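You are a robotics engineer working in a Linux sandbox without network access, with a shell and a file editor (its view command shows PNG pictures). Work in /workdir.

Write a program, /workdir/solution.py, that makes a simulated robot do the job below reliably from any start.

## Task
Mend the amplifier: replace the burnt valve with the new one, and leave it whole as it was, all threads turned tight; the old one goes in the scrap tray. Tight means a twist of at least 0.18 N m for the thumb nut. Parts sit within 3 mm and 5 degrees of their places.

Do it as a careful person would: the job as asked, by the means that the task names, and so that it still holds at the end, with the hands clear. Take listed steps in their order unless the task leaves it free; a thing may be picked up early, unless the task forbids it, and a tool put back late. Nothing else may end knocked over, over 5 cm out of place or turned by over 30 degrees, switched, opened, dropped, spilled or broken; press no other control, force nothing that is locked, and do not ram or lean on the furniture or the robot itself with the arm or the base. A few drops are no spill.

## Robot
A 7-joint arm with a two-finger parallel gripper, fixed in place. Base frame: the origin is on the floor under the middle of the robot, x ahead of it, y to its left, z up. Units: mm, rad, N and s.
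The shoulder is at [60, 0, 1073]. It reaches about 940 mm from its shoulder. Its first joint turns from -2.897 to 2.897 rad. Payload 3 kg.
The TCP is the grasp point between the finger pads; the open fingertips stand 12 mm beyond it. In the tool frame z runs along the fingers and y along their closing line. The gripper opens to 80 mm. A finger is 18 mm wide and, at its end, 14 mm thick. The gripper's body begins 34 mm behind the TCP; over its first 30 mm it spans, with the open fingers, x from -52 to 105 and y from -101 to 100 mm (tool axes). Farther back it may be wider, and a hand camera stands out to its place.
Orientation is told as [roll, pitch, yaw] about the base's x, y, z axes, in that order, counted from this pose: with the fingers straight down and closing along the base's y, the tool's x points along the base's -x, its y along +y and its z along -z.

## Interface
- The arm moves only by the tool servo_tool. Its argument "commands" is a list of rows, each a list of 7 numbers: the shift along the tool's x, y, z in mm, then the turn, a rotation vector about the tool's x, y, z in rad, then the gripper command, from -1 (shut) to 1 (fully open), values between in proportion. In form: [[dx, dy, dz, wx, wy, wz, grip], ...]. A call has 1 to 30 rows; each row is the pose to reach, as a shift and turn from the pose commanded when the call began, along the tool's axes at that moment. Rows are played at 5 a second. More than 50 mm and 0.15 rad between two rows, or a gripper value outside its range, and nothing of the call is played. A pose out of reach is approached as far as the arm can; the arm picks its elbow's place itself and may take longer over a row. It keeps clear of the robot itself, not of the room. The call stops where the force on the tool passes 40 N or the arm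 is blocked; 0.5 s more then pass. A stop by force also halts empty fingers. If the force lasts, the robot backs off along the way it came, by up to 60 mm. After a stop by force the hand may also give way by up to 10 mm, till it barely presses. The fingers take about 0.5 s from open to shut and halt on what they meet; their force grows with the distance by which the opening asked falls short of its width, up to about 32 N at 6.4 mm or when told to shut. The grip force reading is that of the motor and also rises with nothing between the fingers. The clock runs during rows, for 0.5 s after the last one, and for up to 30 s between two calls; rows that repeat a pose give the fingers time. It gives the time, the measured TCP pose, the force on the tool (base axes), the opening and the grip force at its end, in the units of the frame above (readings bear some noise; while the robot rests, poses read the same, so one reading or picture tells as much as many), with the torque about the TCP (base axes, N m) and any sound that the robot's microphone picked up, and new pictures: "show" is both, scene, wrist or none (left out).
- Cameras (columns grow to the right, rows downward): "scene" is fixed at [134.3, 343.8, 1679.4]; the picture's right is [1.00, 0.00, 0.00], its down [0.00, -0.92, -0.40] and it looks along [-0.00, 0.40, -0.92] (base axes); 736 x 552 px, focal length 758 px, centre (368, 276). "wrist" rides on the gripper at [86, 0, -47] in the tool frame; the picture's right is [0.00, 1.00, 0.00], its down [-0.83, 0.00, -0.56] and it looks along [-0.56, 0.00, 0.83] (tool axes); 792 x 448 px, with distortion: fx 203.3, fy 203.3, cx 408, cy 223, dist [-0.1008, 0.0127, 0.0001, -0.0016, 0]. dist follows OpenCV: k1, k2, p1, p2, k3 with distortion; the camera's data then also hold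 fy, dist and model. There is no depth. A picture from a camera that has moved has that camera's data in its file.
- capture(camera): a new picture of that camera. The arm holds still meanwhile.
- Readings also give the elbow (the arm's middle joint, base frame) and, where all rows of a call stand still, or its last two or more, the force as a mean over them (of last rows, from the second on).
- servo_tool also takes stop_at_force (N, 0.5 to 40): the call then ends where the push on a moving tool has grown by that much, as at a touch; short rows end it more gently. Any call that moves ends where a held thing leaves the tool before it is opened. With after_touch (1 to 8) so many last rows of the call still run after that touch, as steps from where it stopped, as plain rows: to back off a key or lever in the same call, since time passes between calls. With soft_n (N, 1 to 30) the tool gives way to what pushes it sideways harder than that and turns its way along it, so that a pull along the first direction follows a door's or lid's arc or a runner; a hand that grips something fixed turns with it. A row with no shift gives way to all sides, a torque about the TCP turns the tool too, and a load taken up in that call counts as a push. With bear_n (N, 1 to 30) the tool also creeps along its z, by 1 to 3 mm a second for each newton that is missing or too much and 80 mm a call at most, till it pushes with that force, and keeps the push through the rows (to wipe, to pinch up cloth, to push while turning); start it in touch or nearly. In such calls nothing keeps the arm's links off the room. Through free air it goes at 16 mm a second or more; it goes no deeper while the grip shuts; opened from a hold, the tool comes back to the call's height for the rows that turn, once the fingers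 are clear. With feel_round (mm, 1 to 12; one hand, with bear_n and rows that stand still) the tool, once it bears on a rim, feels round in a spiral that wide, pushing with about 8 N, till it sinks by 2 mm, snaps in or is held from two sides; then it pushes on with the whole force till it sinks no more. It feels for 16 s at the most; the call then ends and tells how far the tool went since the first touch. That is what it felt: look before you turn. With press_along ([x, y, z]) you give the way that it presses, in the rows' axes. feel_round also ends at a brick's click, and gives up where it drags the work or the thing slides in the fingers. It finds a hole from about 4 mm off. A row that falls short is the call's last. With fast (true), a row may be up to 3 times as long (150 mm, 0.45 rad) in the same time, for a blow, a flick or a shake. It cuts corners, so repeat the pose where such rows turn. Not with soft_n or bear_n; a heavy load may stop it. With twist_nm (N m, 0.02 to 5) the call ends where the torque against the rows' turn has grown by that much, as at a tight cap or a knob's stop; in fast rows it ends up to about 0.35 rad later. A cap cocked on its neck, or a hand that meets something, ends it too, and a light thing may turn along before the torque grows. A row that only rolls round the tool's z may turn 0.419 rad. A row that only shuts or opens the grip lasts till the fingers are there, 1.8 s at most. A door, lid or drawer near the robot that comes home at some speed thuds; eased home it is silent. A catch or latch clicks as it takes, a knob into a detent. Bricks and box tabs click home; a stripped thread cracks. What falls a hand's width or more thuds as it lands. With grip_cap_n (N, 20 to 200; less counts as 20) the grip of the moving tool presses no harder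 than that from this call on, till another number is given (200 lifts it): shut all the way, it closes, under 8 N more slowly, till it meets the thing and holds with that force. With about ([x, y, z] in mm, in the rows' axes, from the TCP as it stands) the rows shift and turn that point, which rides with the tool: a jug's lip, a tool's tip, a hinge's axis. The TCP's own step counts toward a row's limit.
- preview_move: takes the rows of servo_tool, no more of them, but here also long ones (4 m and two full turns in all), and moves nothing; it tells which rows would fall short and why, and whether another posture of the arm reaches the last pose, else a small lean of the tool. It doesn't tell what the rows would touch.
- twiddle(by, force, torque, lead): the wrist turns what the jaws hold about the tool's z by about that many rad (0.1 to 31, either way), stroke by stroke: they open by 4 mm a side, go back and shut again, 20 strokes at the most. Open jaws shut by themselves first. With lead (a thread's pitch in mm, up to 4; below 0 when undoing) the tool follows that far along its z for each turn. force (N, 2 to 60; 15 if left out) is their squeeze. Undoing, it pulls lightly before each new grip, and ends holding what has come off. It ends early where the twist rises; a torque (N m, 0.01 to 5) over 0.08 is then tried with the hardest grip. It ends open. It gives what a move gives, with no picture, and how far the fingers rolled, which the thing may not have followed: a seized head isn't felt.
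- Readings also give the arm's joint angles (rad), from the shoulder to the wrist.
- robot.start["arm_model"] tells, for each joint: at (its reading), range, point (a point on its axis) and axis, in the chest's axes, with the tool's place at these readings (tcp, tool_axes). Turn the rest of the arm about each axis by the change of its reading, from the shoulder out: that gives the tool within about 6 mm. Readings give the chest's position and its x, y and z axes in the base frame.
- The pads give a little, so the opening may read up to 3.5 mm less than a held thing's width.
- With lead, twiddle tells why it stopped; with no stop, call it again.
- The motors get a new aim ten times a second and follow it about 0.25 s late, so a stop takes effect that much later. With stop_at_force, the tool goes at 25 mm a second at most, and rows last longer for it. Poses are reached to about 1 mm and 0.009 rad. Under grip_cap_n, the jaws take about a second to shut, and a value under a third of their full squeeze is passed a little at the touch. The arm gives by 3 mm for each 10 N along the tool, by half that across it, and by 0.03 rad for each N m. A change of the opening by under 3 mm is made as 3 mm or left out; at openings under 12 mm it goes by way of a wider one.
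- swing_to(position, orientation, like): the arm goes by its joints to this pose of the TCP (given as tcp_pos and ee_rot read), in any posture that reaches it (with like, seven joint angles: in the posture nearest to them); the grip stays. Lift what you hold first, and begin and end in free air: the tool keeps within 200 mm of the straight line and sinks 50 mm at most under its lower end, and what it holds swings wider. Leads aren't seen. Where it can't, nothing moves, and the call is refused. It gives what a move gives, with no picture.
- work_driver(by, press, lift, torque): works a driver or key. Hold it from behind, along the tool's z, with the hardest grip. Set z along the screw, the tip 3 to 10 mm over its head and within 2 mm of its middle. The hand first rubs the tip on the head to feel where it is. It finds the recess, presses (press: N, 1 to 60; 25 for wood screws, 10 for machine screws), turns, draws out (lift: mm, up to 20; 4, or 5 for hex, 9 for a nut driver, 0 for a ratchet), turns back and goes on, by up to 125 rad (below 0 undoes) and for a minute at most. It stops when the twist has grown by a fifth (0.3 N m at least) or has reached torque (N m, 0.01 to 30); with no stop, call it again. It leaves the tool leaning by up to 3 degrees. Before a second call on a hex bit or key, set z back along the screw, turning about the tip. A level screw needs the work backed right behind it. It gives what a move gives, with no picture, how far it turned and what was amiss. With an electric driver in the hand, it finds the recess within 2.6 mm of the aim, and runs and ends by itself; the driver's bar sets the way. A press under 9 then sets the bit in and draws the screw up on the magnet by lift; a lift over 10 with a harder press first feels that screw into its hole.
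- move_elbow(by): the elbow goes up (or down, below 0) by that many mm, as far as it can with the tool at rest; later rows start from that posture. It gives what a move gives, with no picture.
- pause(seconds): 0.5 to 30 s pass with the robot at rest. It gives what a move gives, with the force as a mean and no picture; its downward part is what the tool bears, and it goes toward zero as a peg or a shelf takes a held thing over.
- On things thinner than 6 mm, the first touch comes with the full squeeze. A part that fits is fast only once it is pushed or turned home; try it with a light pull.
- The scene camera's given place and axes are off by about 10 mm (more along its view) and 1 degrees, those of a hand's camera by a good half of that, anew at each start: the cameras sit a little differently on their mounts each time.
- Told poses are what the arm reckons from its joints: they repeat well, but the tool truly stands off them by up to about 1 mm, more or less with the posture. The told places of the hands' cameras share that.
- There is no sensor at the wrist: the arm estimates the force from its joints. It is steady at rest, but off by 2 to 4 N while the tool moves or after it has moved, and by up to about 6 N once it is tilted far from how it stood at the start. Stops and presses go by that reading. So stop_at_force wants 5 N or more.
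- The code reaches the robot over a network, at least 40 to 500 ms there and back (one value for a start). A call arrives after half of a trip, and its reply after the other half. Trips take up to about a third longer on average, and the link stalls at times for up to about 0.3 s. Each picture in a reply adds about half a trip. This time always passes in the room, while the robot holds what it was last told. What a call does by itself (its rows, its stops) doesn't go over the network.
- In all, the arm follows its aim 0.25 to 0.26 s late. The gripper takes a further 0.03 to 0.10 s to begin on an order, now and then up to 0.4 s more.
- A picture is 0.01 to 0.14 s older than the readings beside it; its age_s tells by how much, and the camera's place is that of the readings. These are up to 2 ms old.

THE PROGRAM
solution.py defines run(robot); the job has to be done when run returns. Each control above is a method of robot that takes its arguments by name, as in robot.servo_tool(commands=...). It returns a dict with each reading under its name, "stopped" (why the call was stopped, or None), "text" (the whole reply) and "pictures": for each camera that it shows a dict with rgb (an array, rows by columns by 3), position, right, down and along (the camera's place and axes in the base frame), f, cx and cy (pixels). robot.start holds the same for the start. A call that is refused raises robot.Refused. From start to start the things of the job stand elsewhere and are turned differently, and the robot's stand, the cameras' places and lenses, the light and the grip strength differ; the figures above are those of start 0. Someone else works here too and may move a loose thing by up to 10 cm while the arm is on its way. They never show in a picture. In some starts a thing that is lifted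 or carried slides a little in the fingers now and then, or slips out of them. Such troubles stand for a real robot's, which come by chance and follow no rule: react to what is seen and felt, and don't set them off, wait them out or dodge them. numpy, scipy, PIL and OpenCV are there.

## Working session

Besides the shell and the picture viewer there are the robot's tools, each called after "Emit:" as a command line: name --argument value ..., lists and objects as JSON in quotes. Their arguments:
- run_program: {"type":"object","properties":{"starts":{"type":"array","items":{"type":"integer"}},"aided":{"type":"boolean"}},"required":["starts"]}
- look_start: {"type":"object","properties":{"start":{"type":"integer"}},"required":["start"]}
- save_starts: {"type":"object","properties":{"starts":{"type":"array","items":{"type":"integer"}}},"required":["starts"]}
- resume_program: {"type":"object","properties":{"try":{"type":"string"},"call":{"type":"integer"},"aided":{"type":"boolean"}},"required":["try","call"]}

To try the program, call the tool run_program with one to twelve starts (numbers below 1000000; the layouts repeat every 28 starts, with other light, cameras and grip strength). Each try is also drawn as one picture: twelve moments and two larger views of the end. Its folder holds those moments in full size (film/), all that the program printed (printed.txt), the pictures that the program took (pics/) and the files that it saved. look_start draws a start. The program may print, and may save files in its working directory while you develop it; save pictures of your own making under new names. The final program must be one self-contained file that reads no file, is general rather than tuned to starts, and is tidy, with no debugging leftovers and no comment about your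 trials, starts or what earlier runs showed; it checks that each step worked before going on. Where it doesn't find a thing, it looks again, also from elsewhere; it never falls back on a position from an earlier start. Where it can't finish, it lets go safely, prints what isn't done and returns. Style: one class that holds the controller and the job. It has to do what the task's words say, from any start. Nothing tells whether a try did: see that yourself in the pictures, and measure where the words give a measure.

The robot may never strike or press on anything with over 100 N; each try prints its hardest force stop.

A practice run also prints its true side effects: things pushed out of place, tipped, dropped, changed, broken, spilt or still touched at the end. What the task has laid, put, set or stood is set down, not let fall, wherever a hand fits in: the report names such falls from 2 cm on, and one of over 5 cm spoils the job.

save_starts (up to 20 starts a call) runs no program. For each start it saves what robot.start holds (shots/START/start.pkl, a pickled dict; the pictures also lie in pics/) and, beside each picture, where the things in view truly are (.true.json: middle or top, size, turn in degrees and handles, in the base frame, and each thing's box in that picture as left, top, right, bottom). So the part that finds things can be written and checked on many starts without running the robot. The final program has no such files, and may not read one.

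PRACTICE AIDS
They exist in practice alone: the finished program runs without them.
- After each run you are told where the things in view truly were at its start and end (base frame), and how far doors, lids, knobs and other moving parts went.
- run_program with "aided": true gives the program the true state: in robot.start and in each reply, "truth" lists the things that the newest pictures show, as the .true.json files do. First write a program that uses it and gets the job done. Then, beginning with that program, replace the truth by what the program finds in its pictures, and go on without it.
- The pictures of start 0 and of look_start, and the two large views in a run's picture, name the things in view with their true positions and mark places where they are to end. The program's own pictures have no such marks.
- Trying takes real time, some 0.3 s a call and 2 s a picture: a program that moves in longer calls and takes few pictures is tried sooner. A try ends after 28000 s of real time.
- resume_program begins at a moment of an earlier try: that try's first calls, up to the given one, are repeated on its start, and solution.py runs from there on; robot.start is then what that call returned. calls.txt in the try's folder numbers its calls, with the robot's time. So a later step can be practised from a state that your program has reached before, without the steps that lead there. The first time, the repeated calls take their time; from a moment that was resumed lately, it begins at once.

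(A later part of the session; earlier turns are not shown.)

```bash
cd /workdir && sed -n 420,800p dev/p3.py
```

```text
        rise, tilt = (10, .1) if perched else (.3, 1e-6)

        def moved(x):
            return shift(*pivot + x[:3]) @ turn(*x[3:]) @ shift(*-pivot) @ pose

        x, share = fit_outlines(views, lambda x, view: view.eye @ moved(x), part.faces,
                                [5, 5, rise, tilt, tilt, 1e-6 if is_round else .4 if part is NUT else .15], reaches,
                                placed(inv(pose), self.screens(name)) + part.core)
        return moved(x), share

    def orient_nut(self, guess, views):
        """Tells in which way a roughly found nut lies. Returns its pose and how well it fits."""
        x, y, z = middle('nut', self.refine('nut', guess, views, (10, 5, 3))[0])
        places = [carry(view.eye, [(x, y, z)]) for view in views]
        views = [view for view, place in zip(views, places) if in_frame(view, project(view, place))[0]
                 and not hidden(place, view.hand + placed(view.eye, self.screens('nut')), 0)[0]]
        fits = [(guess, 0.)]
        for tilt, height in NUT_RESTS if views else []:
            for yaw in np.radians(range(0, 360, 45)) if 0 < tilt < math.pi else [0]:
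                pose = shift(x, y, guess[2, 3] + height) @ turn(z=yaw) @ turn(y=tilt) @ NUT.rest
                pose, share = self.refine('nut', pose, views, (6, 3, 2))
                fits.append((pose, share * np.mean([likeness(view, pose, nut_solids(view.eye @ pose), YELLOW)
                                                    for view in views]).clip(0) ** 2))
        return max(fits, key=lambda fit: fit[1])

    def examine(self, name, guess, views, view):
        """Fits a thing, roughly found in one of the views, to them all. Returns its pose and how well it fits."""
        if name == 'nut':
            return self.orient_nut(guess, views)
        if name == 'burnt valve':
            return self.refine(name, guess, views, (5, 3, 2), perched=True)
        if name != 'new valve':
            return self.refine(name, guess, views, (10, 5, 3, 2))
        guess = search_outlines(views, guess, jiggles(shift(*carry(guess, (0, 0, 30)))) @ guess, VALVE.faces,
                                placed(inv(guess), self.screens(name)) + VALVE.core)
        pose, share = self.refine(name, guess, views, (3, 2))
        return pose, 1.25 * share * (brownness(view, pose) < 1.4)

    def matches(self, name, views, area):
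        """Yields rough poses of a thing, each with its promise and the view that shows it."""
        shapes = [PARTS[name]]
        if name == 'cage' and (name in self.lost or self.where[name][2, 2] < .7):
            shapes.append(FALLEN_CAGE)
        if name not in self.lost and ('valve' in name or len(shapes) > 1):
            yield self.where[name], .8 if name == 'cage' else .45, views[0]
        if name == 'burnt valve':
            yield from burnt_valve_matches(views, area)
            return
        for view, shelf, part in itertools.product(views, self.shelves(name), shapes):
            rgb, points, valid = ground_plan(view, corners(shelf)[:, 2].max() + part.level, area, 2)
            screens = placed(view.eye, self.screens(name))
            valid &= ~hidden(carry(view.eye, points.reshape(-1, 3)), screens, 0).reshape(valid.shape)
            borne = (abs(carry(inv(shelf.pose), points))[..., :2] < shelf.half[:2]).all(-1)
            if (valid & borne).sum() >= 100:
                score, yaws = match_plan(shade(rgb, part.tint), valid, part.pattern, part.yaws, 2, .08)
                for cell in peaks(score * borne, 3, .3):
                    yield shift(*points[cell]) @ turn(z=yaws[cell]) @ part.rest, score[cell], view

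    def spot(self, name, views, area=SEARCH_AREA):
        """The pose of a loose thing within an area, or None if the views don't show it."""
        best, highest = None, .3
        for guess, promise, view in self.matches(name, views, area) if views else []:
            pose, fit = self.examine(name, guess, views, view)
            if fit * promise > highest:
                best, highest = pose, fit * promise
        if name == 'cage' and best is not None:  # it looks alike from all sides, but its rim stays nearest
            rim = corners(CAGE_BLOCK)[::2]
            return min(best @ CAGE_TWINS, key=lambda pose: norm(carry(pose, rim) - carry(self.where[name], rim)))
        return best

    def note(self, name, pose):
        if pose is not None:
            self.where[name] = pose
            self.lost.discard(name)

    def note_things(self, views):
        """Brings the places of the loose things up to date, as far as the views show them."""
        for name in PARTS:
            if name != self.held and name not in self.mounted and not (name == 'burnt valve' and self.scrapped):
                self.note(name, self.spot(name, views))

    def survey(self):
        self.note_things(self.look_round(BENCH_VIEWS))

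    def guesses(self, name):
        """Yields where a thing may be: where it was, then where it shows in views from more and more sides."""
        yield self.where.get(name)
        views = []
        for spots in [BENCH_VIEWS] + [[spot] for spot in SPARE_VIEWS]:
            views = views[-1:] + self.look_round(spots)
            yield self.spot(name, views)

    def locate(self, name):
        """Finds a loose thing and measures its pose from near by. Returns the views that show it."""
        for pose in self.guesses(name):
            for _ in range(3):
                if pose is None:
                    break
                place = middle(name, pose)
                views = self.look_at(name, place)
                pose = self.spot(name, views, [(c - 150, c + 150) for c in place[:2]])
                self.note(name, pose)
                if pose is not None and norm(middle(name, pose) - place) < 30:
                    return views
        raise RuntimeError(f'the {name} was not found')

    def spot_on_seat(self, name):
        """The pose of a thing that sits on its seat, perhaps high and askew, or None if it doesn't show there."""
        part, random, fits = PARTS[name], np.random.default_rng(0), []
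        views = self.look_round([OVERVIEW] + CALIBRATION_VIEWS[:3])
        for pose in [SEATS[name]] * 6:
            for size in (1, .5, .25):
                steps = random.normal(0, np.multiply(size, (4, 4, 10, .12, .12, .07)), (3000, 6))
                pivot = part.blocks[-1].pose
                trials = pose @ pivot @ np.array([motion(step) for step in steps]) @ inv(pivot)
                pose = search_outlines(views, pose, trials, part.faces, placed(inv(pose), self.screens(name)))
            fits.append(self.refine(name, pose, views, perched=True))
        pose, share = max(fits, key=lambda fit: fit[1])
        aside = norm((middle(name, pose) - middle(name, SEATS[name]))[:2])
        return pose if share > .5 and aside < part.blocks[-1].half[0] / 2 else None

    def search(self):
        """Finds a lost thing. One that slipped over its seat may have stayed there."""
        name = min(self.lost)
        if name != 'nut':
            self.mounted.discard(name)
        if name in SEATS and name in self.where and norm((self.where[name] - SEATS[name])[:2, 3]) < 25:
            self.note(name, self.spot_on_seat(name))
            if name not in self.lost:
                return self.mounted.add(name)
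        self.locate(name)

    def confirm(self, name, views=()):
        """Checks in a new picture that a thing is still where it was, and measures it again."""
        view = self.look()
        pose, share = self.refine(name, self.where[name], [view], (8, 4, 2))
        if share < .35 or norm((pose - self.where[name])[:2, 3]) > 7:
            self.lost.add(name)
            raise RuntimeError(f'the {name} is no longer where it was')
        self.where[name], _ = self.refine(name, self.where[name], [*views, view])

    # ---- Taking and laying down

    def check_grip(self):
        if self.held and not self.gripping:
            name, self.held = self.held, None
            self.where[name] = shift(z=-self.load[2, 3]) @ self.load
            self.lost.add(name)
            raise RuntimeError(f'the {name} slipped out of the fingers')

    def note_held(self, name, in_hand):
        self.held, self.in_hand = name, in_hand
        self.mounted.discard(name)
        self.fitted.discard(name)
        del self.where[name]

    def shut_on(self, name, opening=None):
        self.jaws(PARTS[name].grip if opening is None else opening)
        if not self.gripping or self.reply['grip_width'] > self.opening + 11:
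            self.lost.add(name)
            raise RuntimeError(f'the fingers missed the {name}')
        self.note_held(name, between_pads(inv(self.tool) @ self.where[name]))

    def let_go(self, opening):
        self.where[self.held], self.held = self.load, None
        self.jaws(opening)

    def measure_load(self):
        """Measures how the part sits between the fingers: as it did before, or slid and turned."""
        def fit(guess, reaches):
            x, share = fit_outlines([view], lambda x, v: v.eye @ self.tool @ motion(x) @ guess, faces,
                                    [3, 1, 3, .01, .05, .02], reaches, core)
            pose = between_pads(motion(x) @ guess)
            length = sum(outline(view, view.eye @ self.tool @ pose, solid, core)[3].sum() for solid, _ in faces)
            return pose, (share - .5) * length

        if self.tipping:
            return
        view, faces, core = self.look(of_load=True), HELD_FACES[self.held], PARTS[self.held].core
        steps, fits = jiggles(self.tool @ turn(x=math.pi / 2), 1.5), []
        for slide in SLIDES[self.held]:
            guess = self.tool @ slide @ self.in_hand
            fits.append(fit(inv(self.tool) @ search_outlines([view], guess, steps @ guess, faces, core), (4, 3, 2)))
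        slid, better = max(fits, key=lambda found: found[1])
        pose, evidence = fit(self.in_hand, (10, 6, 3, 2, 2))
        self.in_hand = slid if better > evidence + 3 else pose

    def descend_on(self, name, hold, opening, views=()):
        """Brings the open fingers round a thing, after a last look from just above it."""
        self.jaws(opening)
        self.travel(shift(z=45) @ self.where[name] @ hold)
        self.confirm(name, views)
        goal = self.where[name] @ hold
        self.arrive(shift(z=32) @ goal, .5)
        if self.feel(goal, step=3) and self.tool[2, 3] > goal[2, 3] + 4:
            raise RuntimeError(f'something is in the way of the fingers at the {name}')
        self.arrive(shift(z=max(0, self.tool[2, 3] - goal[2, 3])) @ goal, .6)

    def lay_down(self, goal, opening, slack=26):
        """From above a tool pose, lowers the held part till it rests, lets go and rises.
        A part that has slid in the fingers touches early, by the slack at most."""
        name = self.held
        if not (self.feel(shift(z=12) @ goal, step=4) or self.feel(shift(z=-12) @ goal, 7)):
            raise RuntimeError(f'nothing bears the {name}')
        early = self.tool[2, 3] - goal[2, 3]
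        if early > slack:
            raise RuntimeError(f'something is in the way of the {name}')
        self.let_go(opening)
        self.where[name] = shift(z=-early) @ self.where[name]
        self.rise(self.tool[2, 3] + 45)

    def work_room(self):
        """Points in the space that the hand and the arm need at the socket and at the tray."""
        return np.vstack([self.side.points, carry(self.where['tray'], TRAY_ROOM)])

    def berths(self, holds):
        """Yields options for setting the held part on the bench, with room for the hand in some holds: the present
        one and those to follow. The cage best stands end-on to the amplifier, where the hand clears the valves."""
        part, blocks, needed = PARTS[self.held], self.obstacles(), self.work_room()
        pose, wanted = holds[0] @ self.in_hand, carry(self.where['new valve'], VALVE_ROOM)
        hands = [carry(hold, hand_points(part.loose)[::3]) for hold in holds]
        points = np.vstack([carry(pose, skin(part.blocks, 10)), *hands])
        yaws = np.radians(range(0, 360, 45 if self.tipping else 90))
        for x, y, yaw in itertools.product(*(range(low + 10, high, 20) for low, high in FREE_BENCH), yaws):
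            spot = shift(x, y) @ turn(z=yaw)
            there = placed(spot @ pose, part.blocks)
            edge = leeway(corners(there[0]), FREE_BENCH)
            if edge < 0 or clearance(corners(there[0]), blocks) < 12:
                continue
            gap = min(clearance(carry(spot, points), blocks), 20 if self.fitted else clearance(needed, there))
            if gap > 8:
                score = 2 * min(gap, 20) + 2 * min(clearance(wanted, there), 15) + min(edge, part.margin)
                score += 30 * abs(spot[1, 0]) * (part is CAGE and not self.tipping)
                score -= math.dist((x, y), part.berth) / 20 + norm(rotvec(spot @ holds[0] @ inv(self.tool)))
                yield score, [spot @ hold for hold in holds], spot @ holds[0]

    def park(self):
        """Sets the nut or the cage on a free part of the bench, as nearly upright as the hand can tilt it.
        A nut that is held by its faces needs room for the hand at right angles, too."""
        part = PARTS[self.held]
        tilt = upright_tilt(self.in_hand)
        tilt = tilt % (-math.pi / 2) if self.tipping else np.clip(tilt, *TILT_RANGE)
        body = carry(overhead(0, 0, 0, 0, tilt) @ self.in_hand, skin(part.blocks, 10))
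        offset = (*-body.mean(0)[:2], -body[:, 2].min())
        holds = [overhead(*offset, 0, t) for t in (tilt, *(TILT_RANGE if tilt in TILT_RANGE else [0]))]
        if part is NUT and self.reply['grip_width'] < part.grip:
            holds += [overhead(*offset, yaw, TILT_RANGE[1]) for yaw in (-math.pi / 2, math.pi / 2)]
        plans, pose = [holds], holds[0] @ self.in_hand
        if self.tipping:
            plans = [[holds[0], pose @ hold, pose @ hold @ RUN_UP] for hold in cage_holds(pose)[:2]]
        goal = self.choose([option for plan in plans for option in self.berths(plan)])
        if goal is None:
            raise RuntimeError(f'there is no room for the {self.held}')
        self.travel(shift(z=45) @ goal, within=.8)
        self.lay_down(goal, part.loose, 12 if part is NUT else 26)

    def peck(self, goals, clear, depth):
        """Lowers the held part toward one tool pose after another, till it comes within a depth of one.
        Returns that pose, or None."""
        for goal in goals:
            self.arrive(shift(z=clear) @ goal, .35)
            self.feel(goal, 7)
            if self.tool[2, 3] < goal[2, 3] + depth:
                return goal
            self.rise(goal[2, 3] + clear + 3)
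        return None

    # ---- The nut

    def over_stud(self, height):
        """The tool's pose over the stud, with the wrist in the middle of its range."""
        return overhead(0, 0, height, self.outward(0, 0) + .3)

    def twiddle(self, **options):
        """Turns the nut stroke by stroke. Returns why that stopped, and how far the fingers rolled."""
        self.reply = self.robot.twiddle(**options)
        self.opening = NUT.grip if self.reply['grip_width'] < 30 else NUT.loose
        return self.reply['stopped'] or '', abs(self.reply['fingers rolled'])

    def unwind(self, goal):
        """Rolls the open hand round the nut to a pose, the way round that the wrist has room for."""
        self.move(self.tool @ turn(z=(self.limits[6].mean() - self.reply['joint angles'][6]) / 2))
        self.arrive(goal, .6)

    def nut_lifts(self):
        """Whether a light pull raises the nut. If so, the fingers keep it."""
        start = self.tool
        self.jaws(NUT.grip)
        if self.gripping and not self.feel(shift(z=8) @ start, 7, 1) and self.reply['force'][2] > -5:
            return True
        self.jaws(NUT.loose)
        self.arrive(start, .6)
        return False

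    def feel_height(self):
        """Sets the frame's height by a touch of the open fingertips on the cage."""
        if not self.feel(shift(z=-12) @ self.tool, 7, .8):
            raise RuntimeError('the fingertips do not meet the cage')
        self.correct(z=self.tool[2, 3] - CAGE_TOP - FINGERTIP)
        self.arrive(self.over_stud(CAGE_TOP + NUT_HOLD), .6)

    def unscrew_nut(self):
        self.descend_on('nut', inv(self.where['nut']) @ self.over_stud(CAGE_TOP + NUT_HOLD), NUT.loose + 4)
        if not self.touches:
            self.feel_height()
        risen = 0
        for _ in range(8):
            stop, rolled = self.twiddle(by=-10.5, force=20, lead=-THREAD_PITCH, **({'torque': .6} if risen < 1 else {}))
            if 'come off' in stop:
                break
            self.touches += 1
            self.correct(*self.tool[:2, 3] / self.touches)
            risen = min(THREAD_LENGTH, risen + rolled * THREAD_PITCH / math.tau)
            self.unwind(self.over_stud(CAGE_TOP + NUT_HOLD + risen))
            if (stop or risen == THREAD_LENGTH) and self.nut_lifts():
                break
        else:
            raise RuntimeError('the nut does not come off')
        self.note_held('nut', FINGERS_DOWN @ shift(z=-NUT_HOLD))
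        self.rise(CAGE_TOP + 50)
        self.park()

    def nut_hold(self):
        """The hold on the loose nut from which the hand can set it most nearly upright, or None if there is no room.
        A hold across its faces comes last: it only serves to move the nut elsewhere."""
        nut, blocks, points, options = self.where['nut'], self.obstacles('nut'), hand_points(NUT.loose), []
        foot = shift(*middle('nut', nut)[:2], carry(nut, np.vstack([KNURL, COLLAR]))[:, 2].min())
        for (hold, cost), yaw in itertools.product(NUT_HOLDS, np.radians(range(0, 360, 15))):
            goal = foot @ turn(z=yaw + math.atan2(nut[1, 2], nut[0, 2])) @ hold
            skew, needed = abs(goal[:3, 1] @ nut[:3, 2]), upright_tilt(inv(goal) @ nut)
            effort = 90 * (skew + abs(needed - np.clip(needed, *TILT_RANGE))) + 30 * (abs(needed) > .1)
            cost += effort if skew < MOST_SKEW else 400 - 50 * skew
            gap = clearance(carry(goal, points), blocks)
            if gap > 1:
                options.append((min(gap, 20) - cost - norm(rotvec(inv(self.tool) @ goal)), [goal], inv(nut) @ goal))
        return self.choose(options)

    def take_nut(self):
        views, hold = self.locate('nut'), self.nut_hold()
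        if hold is None:
            raise RuntimeError('the fingers have no room round the nut')
        self.descend_on('nut', hold, NUT.loose, views)
        self.jaws(NUT.grip)
        crosswise = abs(hold[2, 1]) > MOST_SKEW or not self.gripping
        if crosswise:
            self.where['nut'] = self.tool @ FINGERS_DOWN @ shift(z=-NUT_HOLD)
        self.shut_on('nut', NUT.grip if self.gripping else 12)
        self.rise(self.tool[2, 3] + 30)
        if crosswise:
            self.park()

    def start_nut(self):
        """Lowers the held nut over the stud onto the start of its thread."""
        self.travel(self.over_stud(CAGE_TOP + 45))
        self.measure_load()
        if abs(upright_tilt(self.in_hand)) > .15:
            raise RuntimeError('the nut sits askew in the fingers')
        x, _, z = self.in_hand[:3, 3]
        rings = [(r * math.cos(a), r * math.sin(a)) for r in (1.3, 2.6) for a in np.arange(0, math.tau, 1.4 / r)]
        goals = [self.over_stud(CAGE_TOP) @ shift(dx - x, dy, -z) for dx, dy in [(0, 0)] + rings]
        if self.peck(goals, 17, THREAD_LENGTH + 3) is None:
            raise RuntimeError('the nut does not go over the stud')
        self.where['nut'], self.held = SEATS['nut'], None
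        self.mounted.add('nut')

    def stroke(self):
        """Turns the wrist clockwise in small steps. Returns the twist that it meets, smoothed."""
        twists = []
        for _ in range(20):
            self.nudge(yaw=-.04)
            twists.append(self.reply['moment'][2])
        return np.convolve(twists[4:], np.ones(4) / 4, 'valid')

    def tighten_nut(self):
        """Turns the nut with the full grip. Returns whether it bore well over the twist that counts as tight."""
        start = self.over_stud(CAGE_TOP + NUT_HOLD) @ turn(z=-.4)
        self.jaws(NUT.loose)
        self.unwind(start)
        idle = self.stroke().mean()
        for _ in range(3):
            self.arrive(start, .5)
```

```bash
cd /workdir && sed -n 800,1146p dev/p3.py
```

```text
            self.arrive(start, .5)
            self.jaws(0)
            twist = self.stroke().max() - idle
            self.jaws(NUT.loose)
            if twist > TIGHT + .08:
                return True
        return False

    def fit_nut(self):
        self.start_nut()
        turned = 0.
        for _ in range(10):
            stop, rolled = self.twiddle(by=12.5, force=15, lead=THREAD_PITCH, torque=.22)
            turned += rolled
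            if stop and self.tighten_nut():
                if turned < .6 * THREAD_ANGLE:
                    raise RuntimeError('the nut jams before it is down')
                self.fitted.add('nut')
                return self.rise(CRUISE)
            if turned > 2 * THREAD_ANGLE:
                break
            self.unwind(self.over_stud(CAGE_TOP + NUT_HOLD + 1))
        raise RuntimeError('the nut does not come tight')

    # ---- The cage

    def take_cage(self):
        mounted = 'cage' in self.mounted
        views = () if mounted else self.locate('cage')
        blocks, options, upright = self.obstacles('cage'), [], self.where['cage'][2, 2] > .7
        for rank, hold in enumerate(cage_holds(self.where['cage'])):
            goal = self.where['cage'] @ hold
            gap = clearance(carry(goal, hand_points(CAGE.loose)), blocks)
            if gap > 0:
                options.append((min(gap, 4) - rank, [goal, SEATS['cage'] @ hold if upright else goal @ RUN_UP], hold))
        hold = self.choose(options)
        if hold is None:
            raise RuntimeError('the fingers have no room round the cage')
        if not upright:
            return self.tip_cage(hold, views)
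        self.descend_on('cage', hold, CAGE.loose, views)
        self.shut_on('cage')
        self.measure_load()
        x, y, z = self.load[:3, 3]
        self.home.setdefault('cage', shift(x, y / 2, z))
        self.move(self.tool @ shift(z=-20), 5)
        self.move(self.tool @ shift(z=-115 if mounted else -10))
        self.check_grip()

    def tip_cage(self, hold, views):
        """Reaches in over an edge of the fallen cage and sets it down on its next face."""
        self.descend_on('cage', hold @ RUN_UP, CAGE.loose, views)
        self.feel(self.where['cage'] @ hold, step=3)
        self.shut_on('cage', 0 if abs(hold[0, 1]) > .7 else CAGE.grip)
        self.in_hand = inv(hold)
        self.rise(self.tool[2, 3] + 20)
        self.park()

    def settle_cage(self, goal):
        """Wiggles the cage under a light push till it drops between its tabs. Returns whether it is down."""
        for size in (.8, 1.4, 2., 2.8):
            if self.tool[2, 3] > goal[2, 3] + 1.5:
                self.move(shift(z=self.tool[2, 3] - goal[2, 3]) @ goal)
                self.play([(0, size * math.sin(k * math.tau / 6), 0, 0, 0, size * .012 * math.sin(k * math.tau / 30))
                           for k in range(1, 31)], bear_n=5)
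        return self.tool[2, 3] <= goal[2, 3] + 1.5

    def fit_cage(self):
        self.measure_load()
        self.travel(shift(z=135) @ self.home['cage'] @ inv(self.in_hand))
        self.measure_load()
        goal = self.home['cage'] @ inv(self.in_hand)
        self.arrive(shift(z=115) @ goal, .5)
        if self.feel(shift(z=20) @ goal, step=4):
            raise RuntimeError('the cage does not go over the valves')
        goal = self.peck([shift(dx, 0, -4) @ goal for dx in (0, 1.5, -1.5, 3, -3)], 22, 11)
        if goal is None or not self.settle_cage(shift(z=4) @ goal):
            raise RuntimeError('the cage does not sit down')
        self.let_go(CAGE.loose)
        self.mounted.add('cage')
        self.fitted.add('cage')
        self.rise(CAGE_TOP + 50)

    def cage_in_way(self):
        """Whether the cage stands where the hand or the arm has yet to work on the valves."""
        return 'new valve' not in self.fitted and clearance(self.work_room(), self.blocks_of('cage')) < 2

    # ---- The valves

    def pull_valve(self):
        name, = self.mounted
        self.survey()
        if self.cage_in_way():
            return
        self.jaws(34)
        self.travel(self.side.seat @ VALVE_HOLD @ shift(z=-55), self.side.joints)
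        view = self.look()
        self.where[name], share = self.refine(name, self.side.seat, [view], (5, 3, 2))
        if share < .3 or name == 'burnt valve' and brownness(view, self.where[name]) < 1.15:
            self.lost.add(name)
            raise RuntimeError(f'the {name} does not show in its socket')
        goal = self.where[name] @ VALVE_HOLD
        self.arrive(goal @ shift(z=-30), .5)
        self.feel(goal, step=3)
        self.arrive(goal, .5)
        self.shut_on(name)
        self.measure_load()
        seat = self.home.setdefault('valve', shift(*(self.load - self.side.seat)[:3, 3]) @ self.side.seat)
        self.move(shift(z=25) @ self.tool, 2)
        self.rise(self.tool[2, 3] + 80)
        if self.load[2, 3] < seat[2, 3] + 20:
            raise RuntimeError(f'the {name} does not come out')

    def in_tray(self):
        x, y, z = middle('burnt valve', inv(self.where['tray']) @ self.where['burnt valve'])
        return abs(x) < 60 and abs(y) < 45 and z < 27

    def scrap_valve(self):
        """Lays the held valve in the tray."""
        if 'tray' in self.lost:
            self.locate('tray')
        self.measure_load()
        blocks, walls, options = self.obstacles(), self.blocks_of('tray')[1:], []
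        hand, valve = hand_points(42), skin(VALVE.blocks, 8)
        yaws = np.radians([0, 25, 155, 180, 205, 335])
        for x, y, yaw, dip in itertools.product((-15, -5, 5, 15), (-12, 0, 12), yaws, (0, .07)):
            pose = self.where['tray'] @ lying(x, y, 4, yaw) @ shift(z=11) @ turn(y=-dip) @ shift(z=-11)
            goal = pose @ inv(self.in_hand)
            gap = min(clearance(carry(shift(z=2) @ goal, hand), blocks) + 3, clearance(carry(pose, valve), walls))
            if gap - 10 * dip > 2:
                options.append((gap - 10 * dip, [goal], goal))
        goal = self.choose(options)
        if goal is None:
            return self.lay_valve()
        self.travel(shift(z=45) @ goal, within=.8)
        self.confirm('tray')
        self.lay_down(goal, 42, 12)
        self.confirm('tray')
        self.scrapped = self.in_tray()

    def valve_hold(self, name, holds, least):
        """The best of (hold, cost) pairs for a lying valve that scores at least so much, and its opening; or None."""
        blocks, options = self.obstacles(name), []
        for opening in (36, 44):
            points = hand_points(opening)
            for hold, cost in holds:
                goal = self.where[name] @ hold
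                gap = min(clearance(carry(goal, points), blocks), opening / 2 - 14)
                if gap > least and carry(goal, points)[:, 2].min() > -1:
                    options.append((gap - cost, [goal], (hold, opening)))
        return self.choose(options)

    def take_valve(self):
        """Takes a lying valve near its dome, with the camera on the dome's side, as the socket needs it.
        Where there is no room for that, it makes room."""
        name = 'new valve' if self.scrapped else 'burnt valve'
        views = self.locate(name)
        self.note_things(views)
        self.scrapped = self.scrapped or self.in_tray()
        if name == 'burnt valve' and self.scrapped or self.cage_in_way():
            return None
        first = STANDING_HOLDS if self.where[name][2, 2] > .9 else READY_HOLDS
        for holds, least, finish in ((first, 2.5, self.lift_valve),
                                     (LIFTING_HOLDS, 1.5, self.lay_valve if self.scrapped else self.lift_valve),
                                     (CROWN_HOLDS, 1, self.slide_valve)):
            choice = self.valve_hold(name, holds, least)
            if choice:
                self.descend_on(name, *choice, views)
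                self.shut_on(name)
                return finish()
            if holds is LIFTING_HOLDS and clearance(carry(self.where[name], VALVE_ROOM), self.blocks_of('cage')) < 5:
                return self.take_cage()
        raise RuntimeError(f'the fingers have no room round the {name}')

    def lift_valve(self):
        self.rise(self.tool[2, 3] + 30)
        self.measure_load()

    def lay_valve(self):
        """Lays the held valve on a free part of the bench. If it has swung in the fingers, its foot touches first,
        and the hand comes down in an arc round the foot, so that the bench levels it."""
        blocks, valve, options = self.obstacles(), skin(VALVE.blocks, 10), []
        across, _, along = self.in_hand[:3, 2]
        swing = max(0, math.atan2(-along, abs(across)) - .45)
        level = inv(turn(y=-math.copysign(swing, across)) @ self.in_hand)
        arc = [shift(*(turn(y=-angle) @ level - level)[:3, 3]) @ level for angle in (1.1, .8, .5, .2) if swing]
        holds = arc[:1] + [level, VALVE_HOLD]
        hands = np.vstack([carry(hold, hand_points(44)[::3]) for hold in holds])
        for x, y, yaw in itertools.product(*(range(*span, 15) for span in FREE_BENCH), np.radians(range(0, 360, 45))):
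            pose = lying(x, y, 0, yaw)
            edge = leeway(carry(pose, valve), FREE_BENCH)
            if edge > 10 and clearance(carry(pose, valve), blocks) > 22:
                gap = min(clearance(carry(pose, hands), blocks), 12)
                cost = norm((pose - self.load)[:3, 3]) / 30 + norm(rotvec(inv(self.load) @ pose)) - min(edge, 50) / 5
                if gap > 4:
                    options.append((gap - cost, [pose @ hold for hold in holds], pose))
        pose = self.choose(options)
        if pose is None:
            raise RuntimeError(f'there is no room for the {self.held}')
        self.rise(self.tool[2, 3] + 20)
        self.travel(shift(z=45) @ pose @ holds[0], within=.8)
        for hold in arc:
            self.feel(pose @ hold, 15, 3)
        self.in_hand = inv(level)
        self.lay_down(pose @ level, 44)

    def slide_valve(self):
        """Slides the held valve over the bench or the deck to where the fingers can get round it."""
        blocks, area, options = self.obstacles(), DECK_AREA if self.load[2, 3] > DECK else FREE_BENCH, []
        valve = carry(self.load, skin(VALVE.blocks, 6))
        points = np.vstack([valve, carry(self.tool, hand_points(28))])
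        least, edge = min(clearance(points, blocks) - .5, 2), min(leeway(valve, area) - 1, 10)
        hands = [carry(self.load @ valve_grip(at, flip=flip), hand_points(44)) for at in (40, 65) for flip in (0, 1)]
        for angle in np.radians(range(0, 360, 15)):
            for length in (3, *range(10, 130, 10)):
                way = np.array([math.cos(angle), math.sin(angle), 0]) * length
                if clearance(points + way, blocks) < least or leeway(valve + way, area) < edge:
                    break
                gap, goal = max(clearance(hand + way, blocks) for hand in hands), shift(*way) @ self.tool
                options.append((min(gap, 9) - length / 30, [goal], goal))
        goal = self.choose(options)
        if goal is not None:
            self.feel(goal, 20, 3)
        self.let_go(36)
        self.rise(self.tool[2, 3] + 45)

    def valve_suits_socket(self):
        """Whether the valve is so held that the hand has room at the socket."""
        goal = self.home['valve'] @ inv(self.in_hand)
        return goal[2, 0] > .9 and clearance(carry(goal, hand_points(28)), self.obstacles()) > -2

    def push_valve(self):
        """Pushes down in small steps till the valve snaps home. Returns whether it did."""
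        lowest = self.tool[2, 3] - 12
        for _ in range(25):
            if self.snapped or self.reply['force'][2] > 30 or self.tool[2, 3] < lowest:
                break
            self.nudge(z=-1.2)
        return self.snapped

    def fit_valve(self):
        """Plugs the held valve in. If the grip can't drive it home, the fingertips press on its dome."""
        seat, self.snapped = self.home['valve'], False
        self.travel(shift(z=75) @ seat @ inv(self.in_hand), self.side.joints)
        self.measure_load()
        if not self.valve_suits_socket():
            raise RuntimeError('the valve has shifted too far in the fingers')
        offsets = [(0, 0), (2, 0), (-2, 0), (0, 2), (0, -2), (4, 0), (-4, 0), (2, 2), (2, -2), (-2, 2), (-2, -2)]
        if self.peck([seat @ shift(dx, dy) @ inv(self.in_hand) for dx, dy in offsets], 17, 8) is None:
            raise RuntimeError('the valve does not go into the socket')
        if not self.push_valve() and self.reply['force'][2] < 6:
            raise RuntimeError('the valve does not meet the socket')
        self.let_go(34)
        self.mounted.add('new valve')
        self.where['new valve'] = seat
        self.move(self.tool @ shift(z=-55), 10)
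        if not self.snapped:
            dome = overhead(*seat[:2, 3], seat[2, 3] + 103, self.outward(*seat[:2, 3]))
            self.jaws(0)
            self.travel(shift(z=35) @ dome, within=.5)
            self.feel(dome, 7)
            self.push_valve()
            self.rise(dome[2, 3] + 35)
        if not self.snapped:
            raise RuntimeError('the valve does not snap home')
        self.fitted.add('new valve')

    # ---- The job

    def put_down(self):
        return self.lay_valve() if 'valve' in self.held else self.park()

    def next_step(self):
        """The step that the state of things calls for; None once the job is done."""
        if self.side is None:
            return self.find_amplifier
        nut_astray = 'nut' in self.where and 'nut' not in self.mounted and self.where['nut'][2, 3] > DECK - 10
        if self.held == 'burnt valve':
            return self.scrap_valve
        if self.held == 'new valve':
            return self.fit_valve if self.valve_suits_socket() else self.put_down
        if self.held == 'cage':
            return self.fit_cage if 'new valve' in self.fitted and not (nut_astray or self.tipping) else self.put_down
        if self.held == 'nut':
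            square = abs(upright_tilt(self.in_hand)) < .1 and self.opening == NUT.grip
            return self.fit_nut if square and 'cage' in self.fitted else self.put_down
        if self.lost:
            return self.search
        to_take_off = self.mounted - self.fitted
        if 'nut' in to_take_off:
            return self.unscrew_nut
        if nut_astray:
            return self.take_cage if 'cage' in self.mounted and self.nut_hold() is None else self.take_nut
        if 'cage' in to_take_off or self.cage_in_way():
            return self.take_cage
        if to_take_off:
            return self.pull_valve
        steps = {'new valve': self.take_valve, 'cage': self.take_cage, 'nut': self.take_nut}
        return next((step for name, step in steps.items() if name not in self.fitted), None)

    def get_clear(self):
        if not self.held and self.reply['grip_width'] > 15:
            self.jaws(min(80, max(self.opening, self.reply['grip_width'] + 8)))
        if self.side:
            self.move(self.raised(self.tool, min(self.tool[2, 3] + 110, CRUISE)), 10)
        self.check_grip()

    def recover(self):
        """Gets the hand clear and looks round again. A part that gave trouble is put down, to be taken afresh."""
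        self.get_clear()
        if not self.side or 'nut' in self.mounted and not self.touches:
            return self.find_amplifier()
        if self.held:
            self.measure_load()
            if self.held != 'burnt valve' and not self.attempt(self.put_down):
                self.get_clear()
        self.survey()

    def attempt(self, step):
        """Takes a step. Returns whether it worked."""
        try:
            step()
            return True
        except (RuntimeError, ValueError, self.robot.Refused) as trouble:
            print(f'Trouble: {trouble}.')
            return False

    def mend(self):
        troubles = 0
        for _ in range(70):
            step = self.next_step()
            if step is None:
                return
            if not self.attempt(step):
                troubles += 1
                if troubles > 12:
                    break
                self.attempt(self.recover)
        if self.held:
            self.attempt(self.put_down)
        self.attempt(self.get_clear)
        undone = [f'the {name} is not fitted' for name in ('new valve', 'cage', 'nut') if name not in self.fitted]
        print('Not done:', ', '.join(['the burnt valve is not in the tray'] * (not self.scrapped) + undone))


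def run(robot):
    Mender(robot).mend()
```

```bash
cd /workdir && cat dev/k.py dev/snap.py dev/wrap.py dev/resume2.py dev/build.sh; cat /tmp/go.py; ls runs | tail -15; ls runs/085_start128
```

```text
import sys,pickle,glob,time; sys.path.insert(0,'dev')
from sol import *
def load(d):
    P=pickle.load(open(glob.glob(f'runs/{d}*')[0]+'/pics.pkl','rb'))
    for p in P:
        v=SimpleNamespace(**p['view']); v.rgb=v.rgb.astype(np.float32); p['v']=v
    return [SimpleNamespace(**p) for p in P]
def recal(P):
    "re-express early views with the final calibration"
    M,A=P[-1].mount,P[-1].frame
    for p in P:
        if p.v.hand: p.v.eye=inv(p.v.told@M)@A
        p.tool=inv(A)@p.frame@p.tool
def draw(view,pose,faces,sc=3,blockers=(),pad=25,gam=.7,size=None):
    ps=[]
    for s,t in faces:
        P,px,n,f=outline(view,pose,s,blockers); ps.append(px[f])
    a=np.vstack(ps+[project(view,pose[None,:3,3]).clip(5,440)]); x0,y0=np.maximum(a.min(0)-pad,0).astype(int); x1,y1=(a.max(0)+pad).astype(int)
    im=(255*(view.rgb[y0:y1,x0:x1,::-1]/255)**gam).astype(np.uint8)
    if size: sc=size/max(im.shape[:2])
    im=cv2.resize(im,None,fx=sc,fy=sc,interpolation=cv2.INTER_CUBIC)
    for p in a: cv2.circle(im,tuple(np.round((p-[x0,y0]+.5)*sc-.5).astype(int).tolist()),1,(0,255,0),-1)
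    return im
def sheet(ims,cols,f='v/a.png'):
    h=max(i.shape[0] for i in ims); w=max(i.shape[1] for i in ims); m=np.zeros((-(-len(ims)//cols)*h,cols*w,3),np.uint8)
    for k,im in enumerate(ims): m[k//cols*h:k//cols*h+im.shape[0],k%cols*w:k%cols*w+im.shape[1]]=im
    cv2.imwrite(f,m)
np.set_printoptions(precision=2,suppress=True,linewidth=160)
from k import *
def snap(run,call):
    S=pickle.load(open(glob.glob(f'runs/{run}*')[0]+'/snaps.pkl','rb')); st=pickle.loads(S[max(c for c in S if c<=call)])
    m=Mender.__new__(Mender); vars(m).update(st); return m


# ======== practice-only logging ========
import pickle as _pk, traceback as _tb, time as _time
_Base = Mender
import builtins as _bi
def print(*a):
    _bi.print(*a); t = ' '.join(map(str, a))
    if any(k in t for k in ('Trouble', 'FAILED', 'thud', 'Not done')) and 'SUMMARY' not in t: _ST.notes.append(f'{_ST.calls}:' + t.strip()[-110:])
_fit = fit_outlines
_ST = SimpleNamespace(n=0, calls=0, tag='', truth={}, fits=[], save=True, touched=set(), snaps={}, notes=[], holding=lambda: None)
def _draw(view, pose, faces, blockers):
    ps = []
    for s, t in faces:
        P, px, n, f = outline(view, pose, s, blockers); ps.append(px[f])
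    a = np.vstack(ps + [project(view, pose[None, :3, 3]).clip(5, 440)]); x0, y0 = np.maximum(a.min(0) - 25, 0).astype(int); x1, y1 = (a.max(0) + 25).astype(int)
    im = (255 * (view.rgb[y0:y1, x0:x1, ::-1] / 255) ** .7).astype(np.uint8); sc = 320 / max(im.shape[:2])
    im = cv2.resize(im, None, fx=sc, fy=sc, interpolation=cv2.INTER_CUBIC)
    for p in a: cv2.circle(im, tuple(np.round((p - [x0, y0] + .5) * sc - .5).astype(int).tolist()), 1, (0, 255, 0), -1)
    out = np.zeros((322, 322, 3), np.uint8); out[:im.shape[0], :im.shape[1]] = im; return out
def fit_outlines(views, pose_in, faces, spread, reaches, blockers=()):
    x, share = _fit(views, pose_in, faces, spread, reaches, blockers)
    _ST.last = (views[-1], pose_in(x, views[-1]), faces, blockers, share) if views else None
    return x, share
class _Rob:
    def __init__(s, robot): s.r = robot; s.start = robot.start; s.Refused = robot.Refused; s.seen(robot.start)
    def seen(s, r):
        s.q = r.get('joint angles') or s.q
        for t in r.get('truth') or []:
            o = _ST.truth.get(t['name']); c = lambda t: np.array(t.get('centre', t.get('top')))
            if o and t['name'] != 'machine head' and norm(c(o) - c(t)) > 2.5 and t['name'] not in _ST.touched: print('   MOVED', t['name'], o['call'], c(o), '->', _ST.calls, c(t), t.get('yaw'), t.get('tilt'))
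            if t['name'] != _ST.holding(): _ST.touched.discard(t['name'])
            _ST.truth[t['name']] = dict(t, call=_ST.calls)
        if _ST.holding(): _ST.touched.add(_ST.holding())
    def __getattr__(s, name):
        def f(**kw):
            try: r = getattr(s.r, name)(**kw)
            except s.Refused as e: _ST.calls += 1; print('   refused', name, e, 'from', s.q, 'to', kw.get('like') and _f(kw['like'], 2), kw.get('position') and _f(kw['position'])); raise
            _ST.calls += 1; s.seen(r)
            extra = [l for l in r.get('text', '').split('\n') if 'heard' in l]
            st = r.get('stopped')
            if extra or (st and 'as much as was asked' not in st): print('   !', _ST.calls, name, st, extra, r.get('tcp_pos'), r.get('grip_width'))
            return r
        return f
_TN = {'nut': ('thumb nut', 8), 'cage': ('valve cage', 46), 'tray': ('scrap', 4), 'holder': ('valve holder', 9), 'new valve': ('new valve', 45.5), 'burnt valve': ('burnt valve', 45.5)}
def _f(a, n=1): return str(np.round(np.array(a, float), n).tolist()).replace(' ', '')
class Mender(_Base):
    def __init__(s, robot):
        super().__init__(_Rob(robot)); _ST.holding = lambda: s.held and _TN[s.held][0]; s.tiles = []; s.pics = []
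    def note_held(s, name, p):
        super().note_held(name, p); _ST.touched.add(_TN[name][0])
    def err(s, name, pose):
        t = _ST.truth.get(_TN[name][0])
        if not t or t['call'] < _ST.calls - 1: return ''
        return f"err {_f(carry(pose, [0, 0, _TN[name][1]]) - carry(inv(s.frame), t.get('centre', t.get('top'))))} tilt {t.get('tilt')} vs {math.degrees(math.acos(min(1, pose[2, 2]))):.1f}"
    def tile(s, tag):
        if _ST.last:
            im = _draw(*_ST.last[:4]); cv2.putText(im, f'{_ST.calls} {tag} {_ST.last[4]:.2f}', (3, 14), 0, .45, (0, 0, 255), 1); s.tiles.append(im)
    def look(s, *a, **k):
        v = super().look(*a, **k)
        s.pics.append(dict(call=_ST.calls, stack=[f.name for f in _tb.extract_stack()[-14:-1] if f.name != 'w'], view={**vars(v), 'rgb': v.rgb.astype(np.uint8)}, tool=s.tool, frame=s.frame, mount=s.mount, held=s.held, in_hand=s.in_hand, where=dict(s.where), width=s.reply['grip_width'], truth={k: t for k, t in _ST.truth.items() if t['call'] == _ST.calls}))
        return v
    def finish(s):
        _pk.dump(s.pics, open('pics.pkl', 'wb')); _pk.dump(_ST.snaps, open('snaps.pkl', 'wb'))
        if s.tiles:
            t = s.tiles + [np.zeros_like(s.tiles[0])] * (-len(s.tiles) % 6); cv2.imwrite('fits.png', np.vstack([np.hstack(t[i:i + 6]) for i in range(0, len(t), 6)]))
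def _wrap(name, after=None):
    base = getattr(_Base, name, None)
    if base is None: return
    def w(s, *a, **k):
        if after is None: print(f"{_ST.calls} t{s.reply['time']:.0f} > {name} {[x for x in a if isinstance(x, str)]}")
        if after is None: _ST.snaps[_ST.calls] = _pk.dumps({k: v for k, v in vars(s).items() if k not in ('robot', 'tiles', 'pics', 'reply')})
        before = s.in_hand
        if name in ('twiddle', 'nut_lifts'): _ST.touched.add('thumb nut')
        try: r = base(s, *a, **k)
        except RuntimeError:
            if name == 'confirm': s.tile('FAILED ' + a[0])
            raise
        if after: print('  ', _ST.calls, name, after(s, a, r, before))
        return r
    setattr(Mender, name, w)
for _n in 'find_amplifier plan_side unscrew_nut park take_cage locate search pull_valve scrap_valve take_valve shift_valve slide_valve tip_cage lay_valve fit_valve take_nut fit_cage survey fit_nut tighten_nut recover'.split(): _wrap(_n)
def _ml(s, a, r, before):
    s.tile(s.held); d = s.in_hand @ inv(before)
    return f"{s.held} share {_ST.last[4]:.2f} moved {_f(d[:3, 3])} {_f(np.degrees(rotvec(d)))} w {s.reply['grip_width']} {s.err(s.held, s.load)}"
_wrap('measure_load', _ml)
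def _do(s, a, r, b):
    s.tile('descend ' + a[0]); return f"{a[0]} share {_ST.last[4]:.2f} {s.err(a[0], s.where[a[0]])}"
_wrap('confirm', _do)
_wrap('spot', lambda s, a, r, b: f"{a[0]} {None if r is None else _f(r[:3, 3]) + ' ' + s.err(a[0], r)}")
_wrap('feel', lambda s, a, r, b: f"{r} at {_f(s.tool[:3, 3])} goal {_f(a[0][:3, 3])} F {s.reply['force']}")
_wrap('twiddle', lambda s, a, r, b: f"{_f(s.tool[:3, 3])} {r} w {s.reply['grip_width']}")
_wrap('stroke', lambda s, a, r, b: f"mean {r.mean():.3f} max {r.max():.3f}")
_wrap('calibrate', lambda s, a, r, b: f"{r} share {_ST.last and _ST.last[4]:.2f} {s.err('cage', shift(z=DECK)) if 'valve cage' in _ST.truth else ''} mount {_f(s.mount[:3, 3])}")
_wrap('correct', lambda s, a, r, b: f"bias {_f(inv(s.frame)[:3, :3] @ s.bias[:3, 3])}")
_wrap('nut_lifts', lambda s, a, r, b: f"{r} {s.reply['force']}")
_wrap('settle_cage', lambda s, a, r, b: f"{r} {_f(s.tool[:3, 3])} goal {_f(a[0][:3, 3])}")
_wrap('push_valve', lambda s, a, r, b: f"{r} {_f(s.tool[:3, 3])} F {s.reply['force']}")
_wrap('shut_on', lambda s, a, r, b: f"w {s.reply['grip_width']} F {s.reply['grasp_force']}")
_wrap('let_go', lambda s, a, r, b: f"tool {_f(s.tool[:3, 3])}")
def run(robot):
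    m = Mender(robot); t0 = _time.process_time()
    try: m.mend()
    except Exception: print('FAILED', _tb.format_exc())
    print('END calls', _ST.calls, 'time', m.reply['time'], 'cpu', round(_time.process_time() - t0), 'side', m.side and round(math.degrees(rotvec(m.side.seat)[2]) - 180), m.side and _f(m.side.joints, 2))
    m.finish(); print('\nSUMMARY', _ST.notes, 'fitted', sorted(m.fitted), m.scrapped)
"usage: resume2.py file RUN:CALL ... -> solution.py that restores the snapshot whose time fits and runs go(m)"
import sys,pickle,glob,base64,subprocess,re
snaps={}
for a in sys.argv[2:]:
    run,n=a.split(':'); n=int(n); d=glob.glob(f'runs/{run}*')[0]; S=pickle.load(open(d+'/snaps.pkl','rb'))
    t=float(re.search(rf'^{n} t(\d+) >',open(d+'/printed.txt').read(),re.M).group(1)); snaps[t]=(n,base64.b64encode(S[n])); print(a,t)
extra=f'''
import base64 as _b
_SNAPS={snaps!r}
{open(sys.argv[1]).read()}
def run(robot):
    n,snap=_SNAPS[min(_SNAPS,key=lambda t:abs(t-robot.start['time']))]; print('RESUME',n,robot.start['time'])
    st=_pk.loads(_b.b64decode(snap)); t0=_time.process_time()
    class R:
        start=dict(robot.start,arm_model=st['arm'],**{{'chest position':st['chest'][:3,3],'chest axes':st['chest'][:3,:3].T}}); Refused=robot.Refused
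        def __getattr__(s,n): return getattr(robot,n)
    m=Mender(R()); vars(m).update(st); _ST.calls=n
    try: go(m)
    except Exception: print('FAILED', _tb.format_exc())
    print('END calls', _ST.calls, 'time', m.reply['time']); m.finish(); print('SUMMARY', _ST.notes, m.scrapped)
'''
open('/tmp/extra.py','w').write(extra); subprocess.run(['dev/build.sh','/tmp/extra.py'])
#!/bin/bash
cd /workdir; cat dev/p1.py dev/p2.py dev/p3.py > dev/sol.py
if [ "$1" = final ]; then cp dev/sol.py solution.py; else cat dev/sol.py dev/wrap.py $1 > solution.py; fi
python -c "import solution" && wc -l dev/sol.py
def go(m):
    bad=0
    for _ in range(9):
        step=m.next_step()
        if step==m.take_nut or bad>1: break
        if not m.attempt(step): m.look('scene'); m.attempt(m.recover); bad+=1
082_start110
083_start110
084_start109
085_start120
085_start121
085_start122
085_start123
085_start124
085_start125
085_start126
085_start127
085_start128
085_start129
085_start130
085_start131
calls.txt
film
film.png
fits.png
pics
pics.pkl
printed.txt
snaps.pkl
solution.py
```

```bash
cd /workdir && sed -n '/> park/,$p' runs/085_start128/printed.txt | cut -c1-200 | head -120
```

```text
49 t250 > park []
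   ! 51 swing_to the force on the tool passed its limit at 40 N (the readings are from after the stop); the commanded pose is now the measured one [] [158.1, 619.4, 904.1] 24.9
Trouble: the arm was stopped on its way.
51 t258 > recover []
   53 measure_load nut share 0.61 moved [-0.0,0.0,-0.0] [0.0,-1.4,0.0] w 24.9 
53 t261 > park []
   55 feel False at [284.6,-124.7,28.3] goal [285.0,-125.0,29.0] F [0.1, -0.2, 0.9]
   57 feel True at [284.9,-125.4,17.5] goal [285.0,-125.0,5.0] F [1.2, 0.1, 0.3]
   58 let_go tool [284.9,-125.4,17.5]
59 t277 > survey []
   63 spot tray [255.7,46.7,0.1] 
   63 spot holder [219.8,-98.4,-0.1] 
   63 spot new valve [31.4,-157.7,16.8] 
   63 spot nut [284.7,-125.6,-0.1] 
63 t282 > take_cage []
   67 confirm cage share 0.94 
   72 feel False at [0.3,0.2,134.6] goal [0.3,-0.3,134.3] F [1.1, -1.4, -0.5]
   73 shut_on w 54.0 F 26.3
   74 measure_load cage share 0.90 moved [0.4,0.0,-1.1] [0.0,-0.2,0.0] w 54.0 
76 t314 > park []
   79 feel False at [-94.7,-125.0,88.1] goal [-95.0,-124.5,88.2] F [1.5, 1.2, -1.1]
   82 feel True at [-95.3,-124.3,76.4] goal [-95.0,-124.5,64.2] F [1.1, 0.4, 0.9]
   83 let_go tool [-95.1,-124.7,76.3]
84 t331 > pull_valve []
84 t331 > survey []
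   89 spot cage [-96.0,-123.6,0.4] 
   89 spot tray [255.2,47.4,0.2] 
   89 spot holder [219.2,-97.9,0.2] 
   89 spot new valve [31.1,-157.5,17.0] 
   89 spot nut [284.1,-125.0,-0.0] 
   98 feel False at [36.2,-1.2,112.5] goal [36.0,-0.3,112.0] F [5.7, -1.4, 2.6]
   102 shut_on w 26.8 F 42.3
   103 measure_load burnt valve share 0.98 moved [-0.0,0.0,-0.1] [0.0,-0.4,0.0] w 26.8 
   ! 104 servo_tool None ['heard: pop'] [125.5, 655.8, 877.3] 26.8
105 t373 > scrap_valve []
   106 measure_load burnt valve share 0.95 moved [-0.0,0.0,-0.1] [0.0,-0.1,0.0] w 26.8 
   111 confirm tray share 0.76 
   112 feel False at [284.2,46.9,34.5] goal [284.7,47.3,34.2] F [0.4, -0.4, -1.3]
   114 feel True at [284.9,47.5,20.1] goal [284.7,47.3,10.2] F [1.2, 0.9, 1.8]
   115 let_go tool [284.6,47.4,19.5]
   117 confirm tray share 0.75 
117 t395 > take_valve []
117 t395 > locate ['new valve']
   123 spot new valve [32.7,-158.6,16.9] 
   123 spot cage [-96.1,-124.0,0.2] 
   123 spot tray [257.5,47.3,-0.4] 
   123 spot holder [220.7,-98.3,-0.4] 
   123 spot new valve [31.6,-157.8,16.8] 
   123 spot nut [284.1,-126.1,-0.1] 
Trouble: the new valve is no longer where it was.
127 t430 > recover []
   ! 128 servo_tool None ['heard: thud, thud'] [150.6, 534.7, 806.5] 52.8
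129 t433 > survey []
   133 spot cage [-95.3,-124.4,0.5] 
   133 spot tray [255.8,47.6,0.2] 
   133 spot holder [219.9,-98.0,0.4] 
   133 spot new valve None
   133 spot nut [284.9,-125.2,0.2] 
133 t437 > search []
133 t437 > locate ['new valve']
   137 spot new valve None
   141 spot new valve None
   143 spot new valve None
   145 spot new valve None
   148 spot new valve None
   151 spot new valve None
   154 spot new valve [288.3,54.0,16.9] 
   160 spot new valve None
Trouble: the new valve was not found.
160 t521 > recover []
162 t524 > survey []
   167 spot cage [-96.0,-124.2,0.1] 
   167 spot tray [255.6,47.0,0.0] 
   167 spot holder [219.7,-98.4,-0.1] 
   167 spot new valve None
   167 spot nut [284.7,-125.6,-0.2] 
167 t530 > search []
167 t530 > locate ['new valve']
   171 spot new valve None
   175 spot new valve None
   177 spot new valve None
   179 spot new valve None
   182 spot new valve None
   185 spot new valve None
   188 spot new valve [286.6,54.8,16.9] 
   194 spot new valve None
Trouble: the new valve was not found.
194 t619 > recover []
196 t624 > survey []
   201 spot cage [-96.6,-124.1,-0.7] 
   201 spot tray [256.5,46.7,-0.1] 
   201 spot holder [220.1,-98.4,-0.3] 
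   201 spot new valve None
   201 spot nut [285.3,-125.8,-0.2] 
201 t630 > search []
201 t630 > locate ['new valve']
   205 spot new valve None
   209 spot new valve None
   211 spot new valve None
   213 spot new valve None
   216 spot new valve None
   219 spot new valve None
   222 spot new valve [288.3,53.5,16.9] 
   228 spot new valve None
Trouble: the new valve was not found.
228 t719 > recover []
230 t723 > survey []
   235 spot cage [-96.0,-123.7,0.5] 
   235 spot tray [255.7,47.4,0.1] 
   235 spot holder [219.7,-98.1,0.0] 
   235 spot new valve None
   235 spot nut [284.7,-125.3,-0.1] 
235 t731 > search []
235 t731 > locate ['new valve']
   239 spot new valve None
   243 spot new valve None
   245 spot new valve None
   247 spot new valve None
   250 spot new valve None
   253 spot new valve None
```

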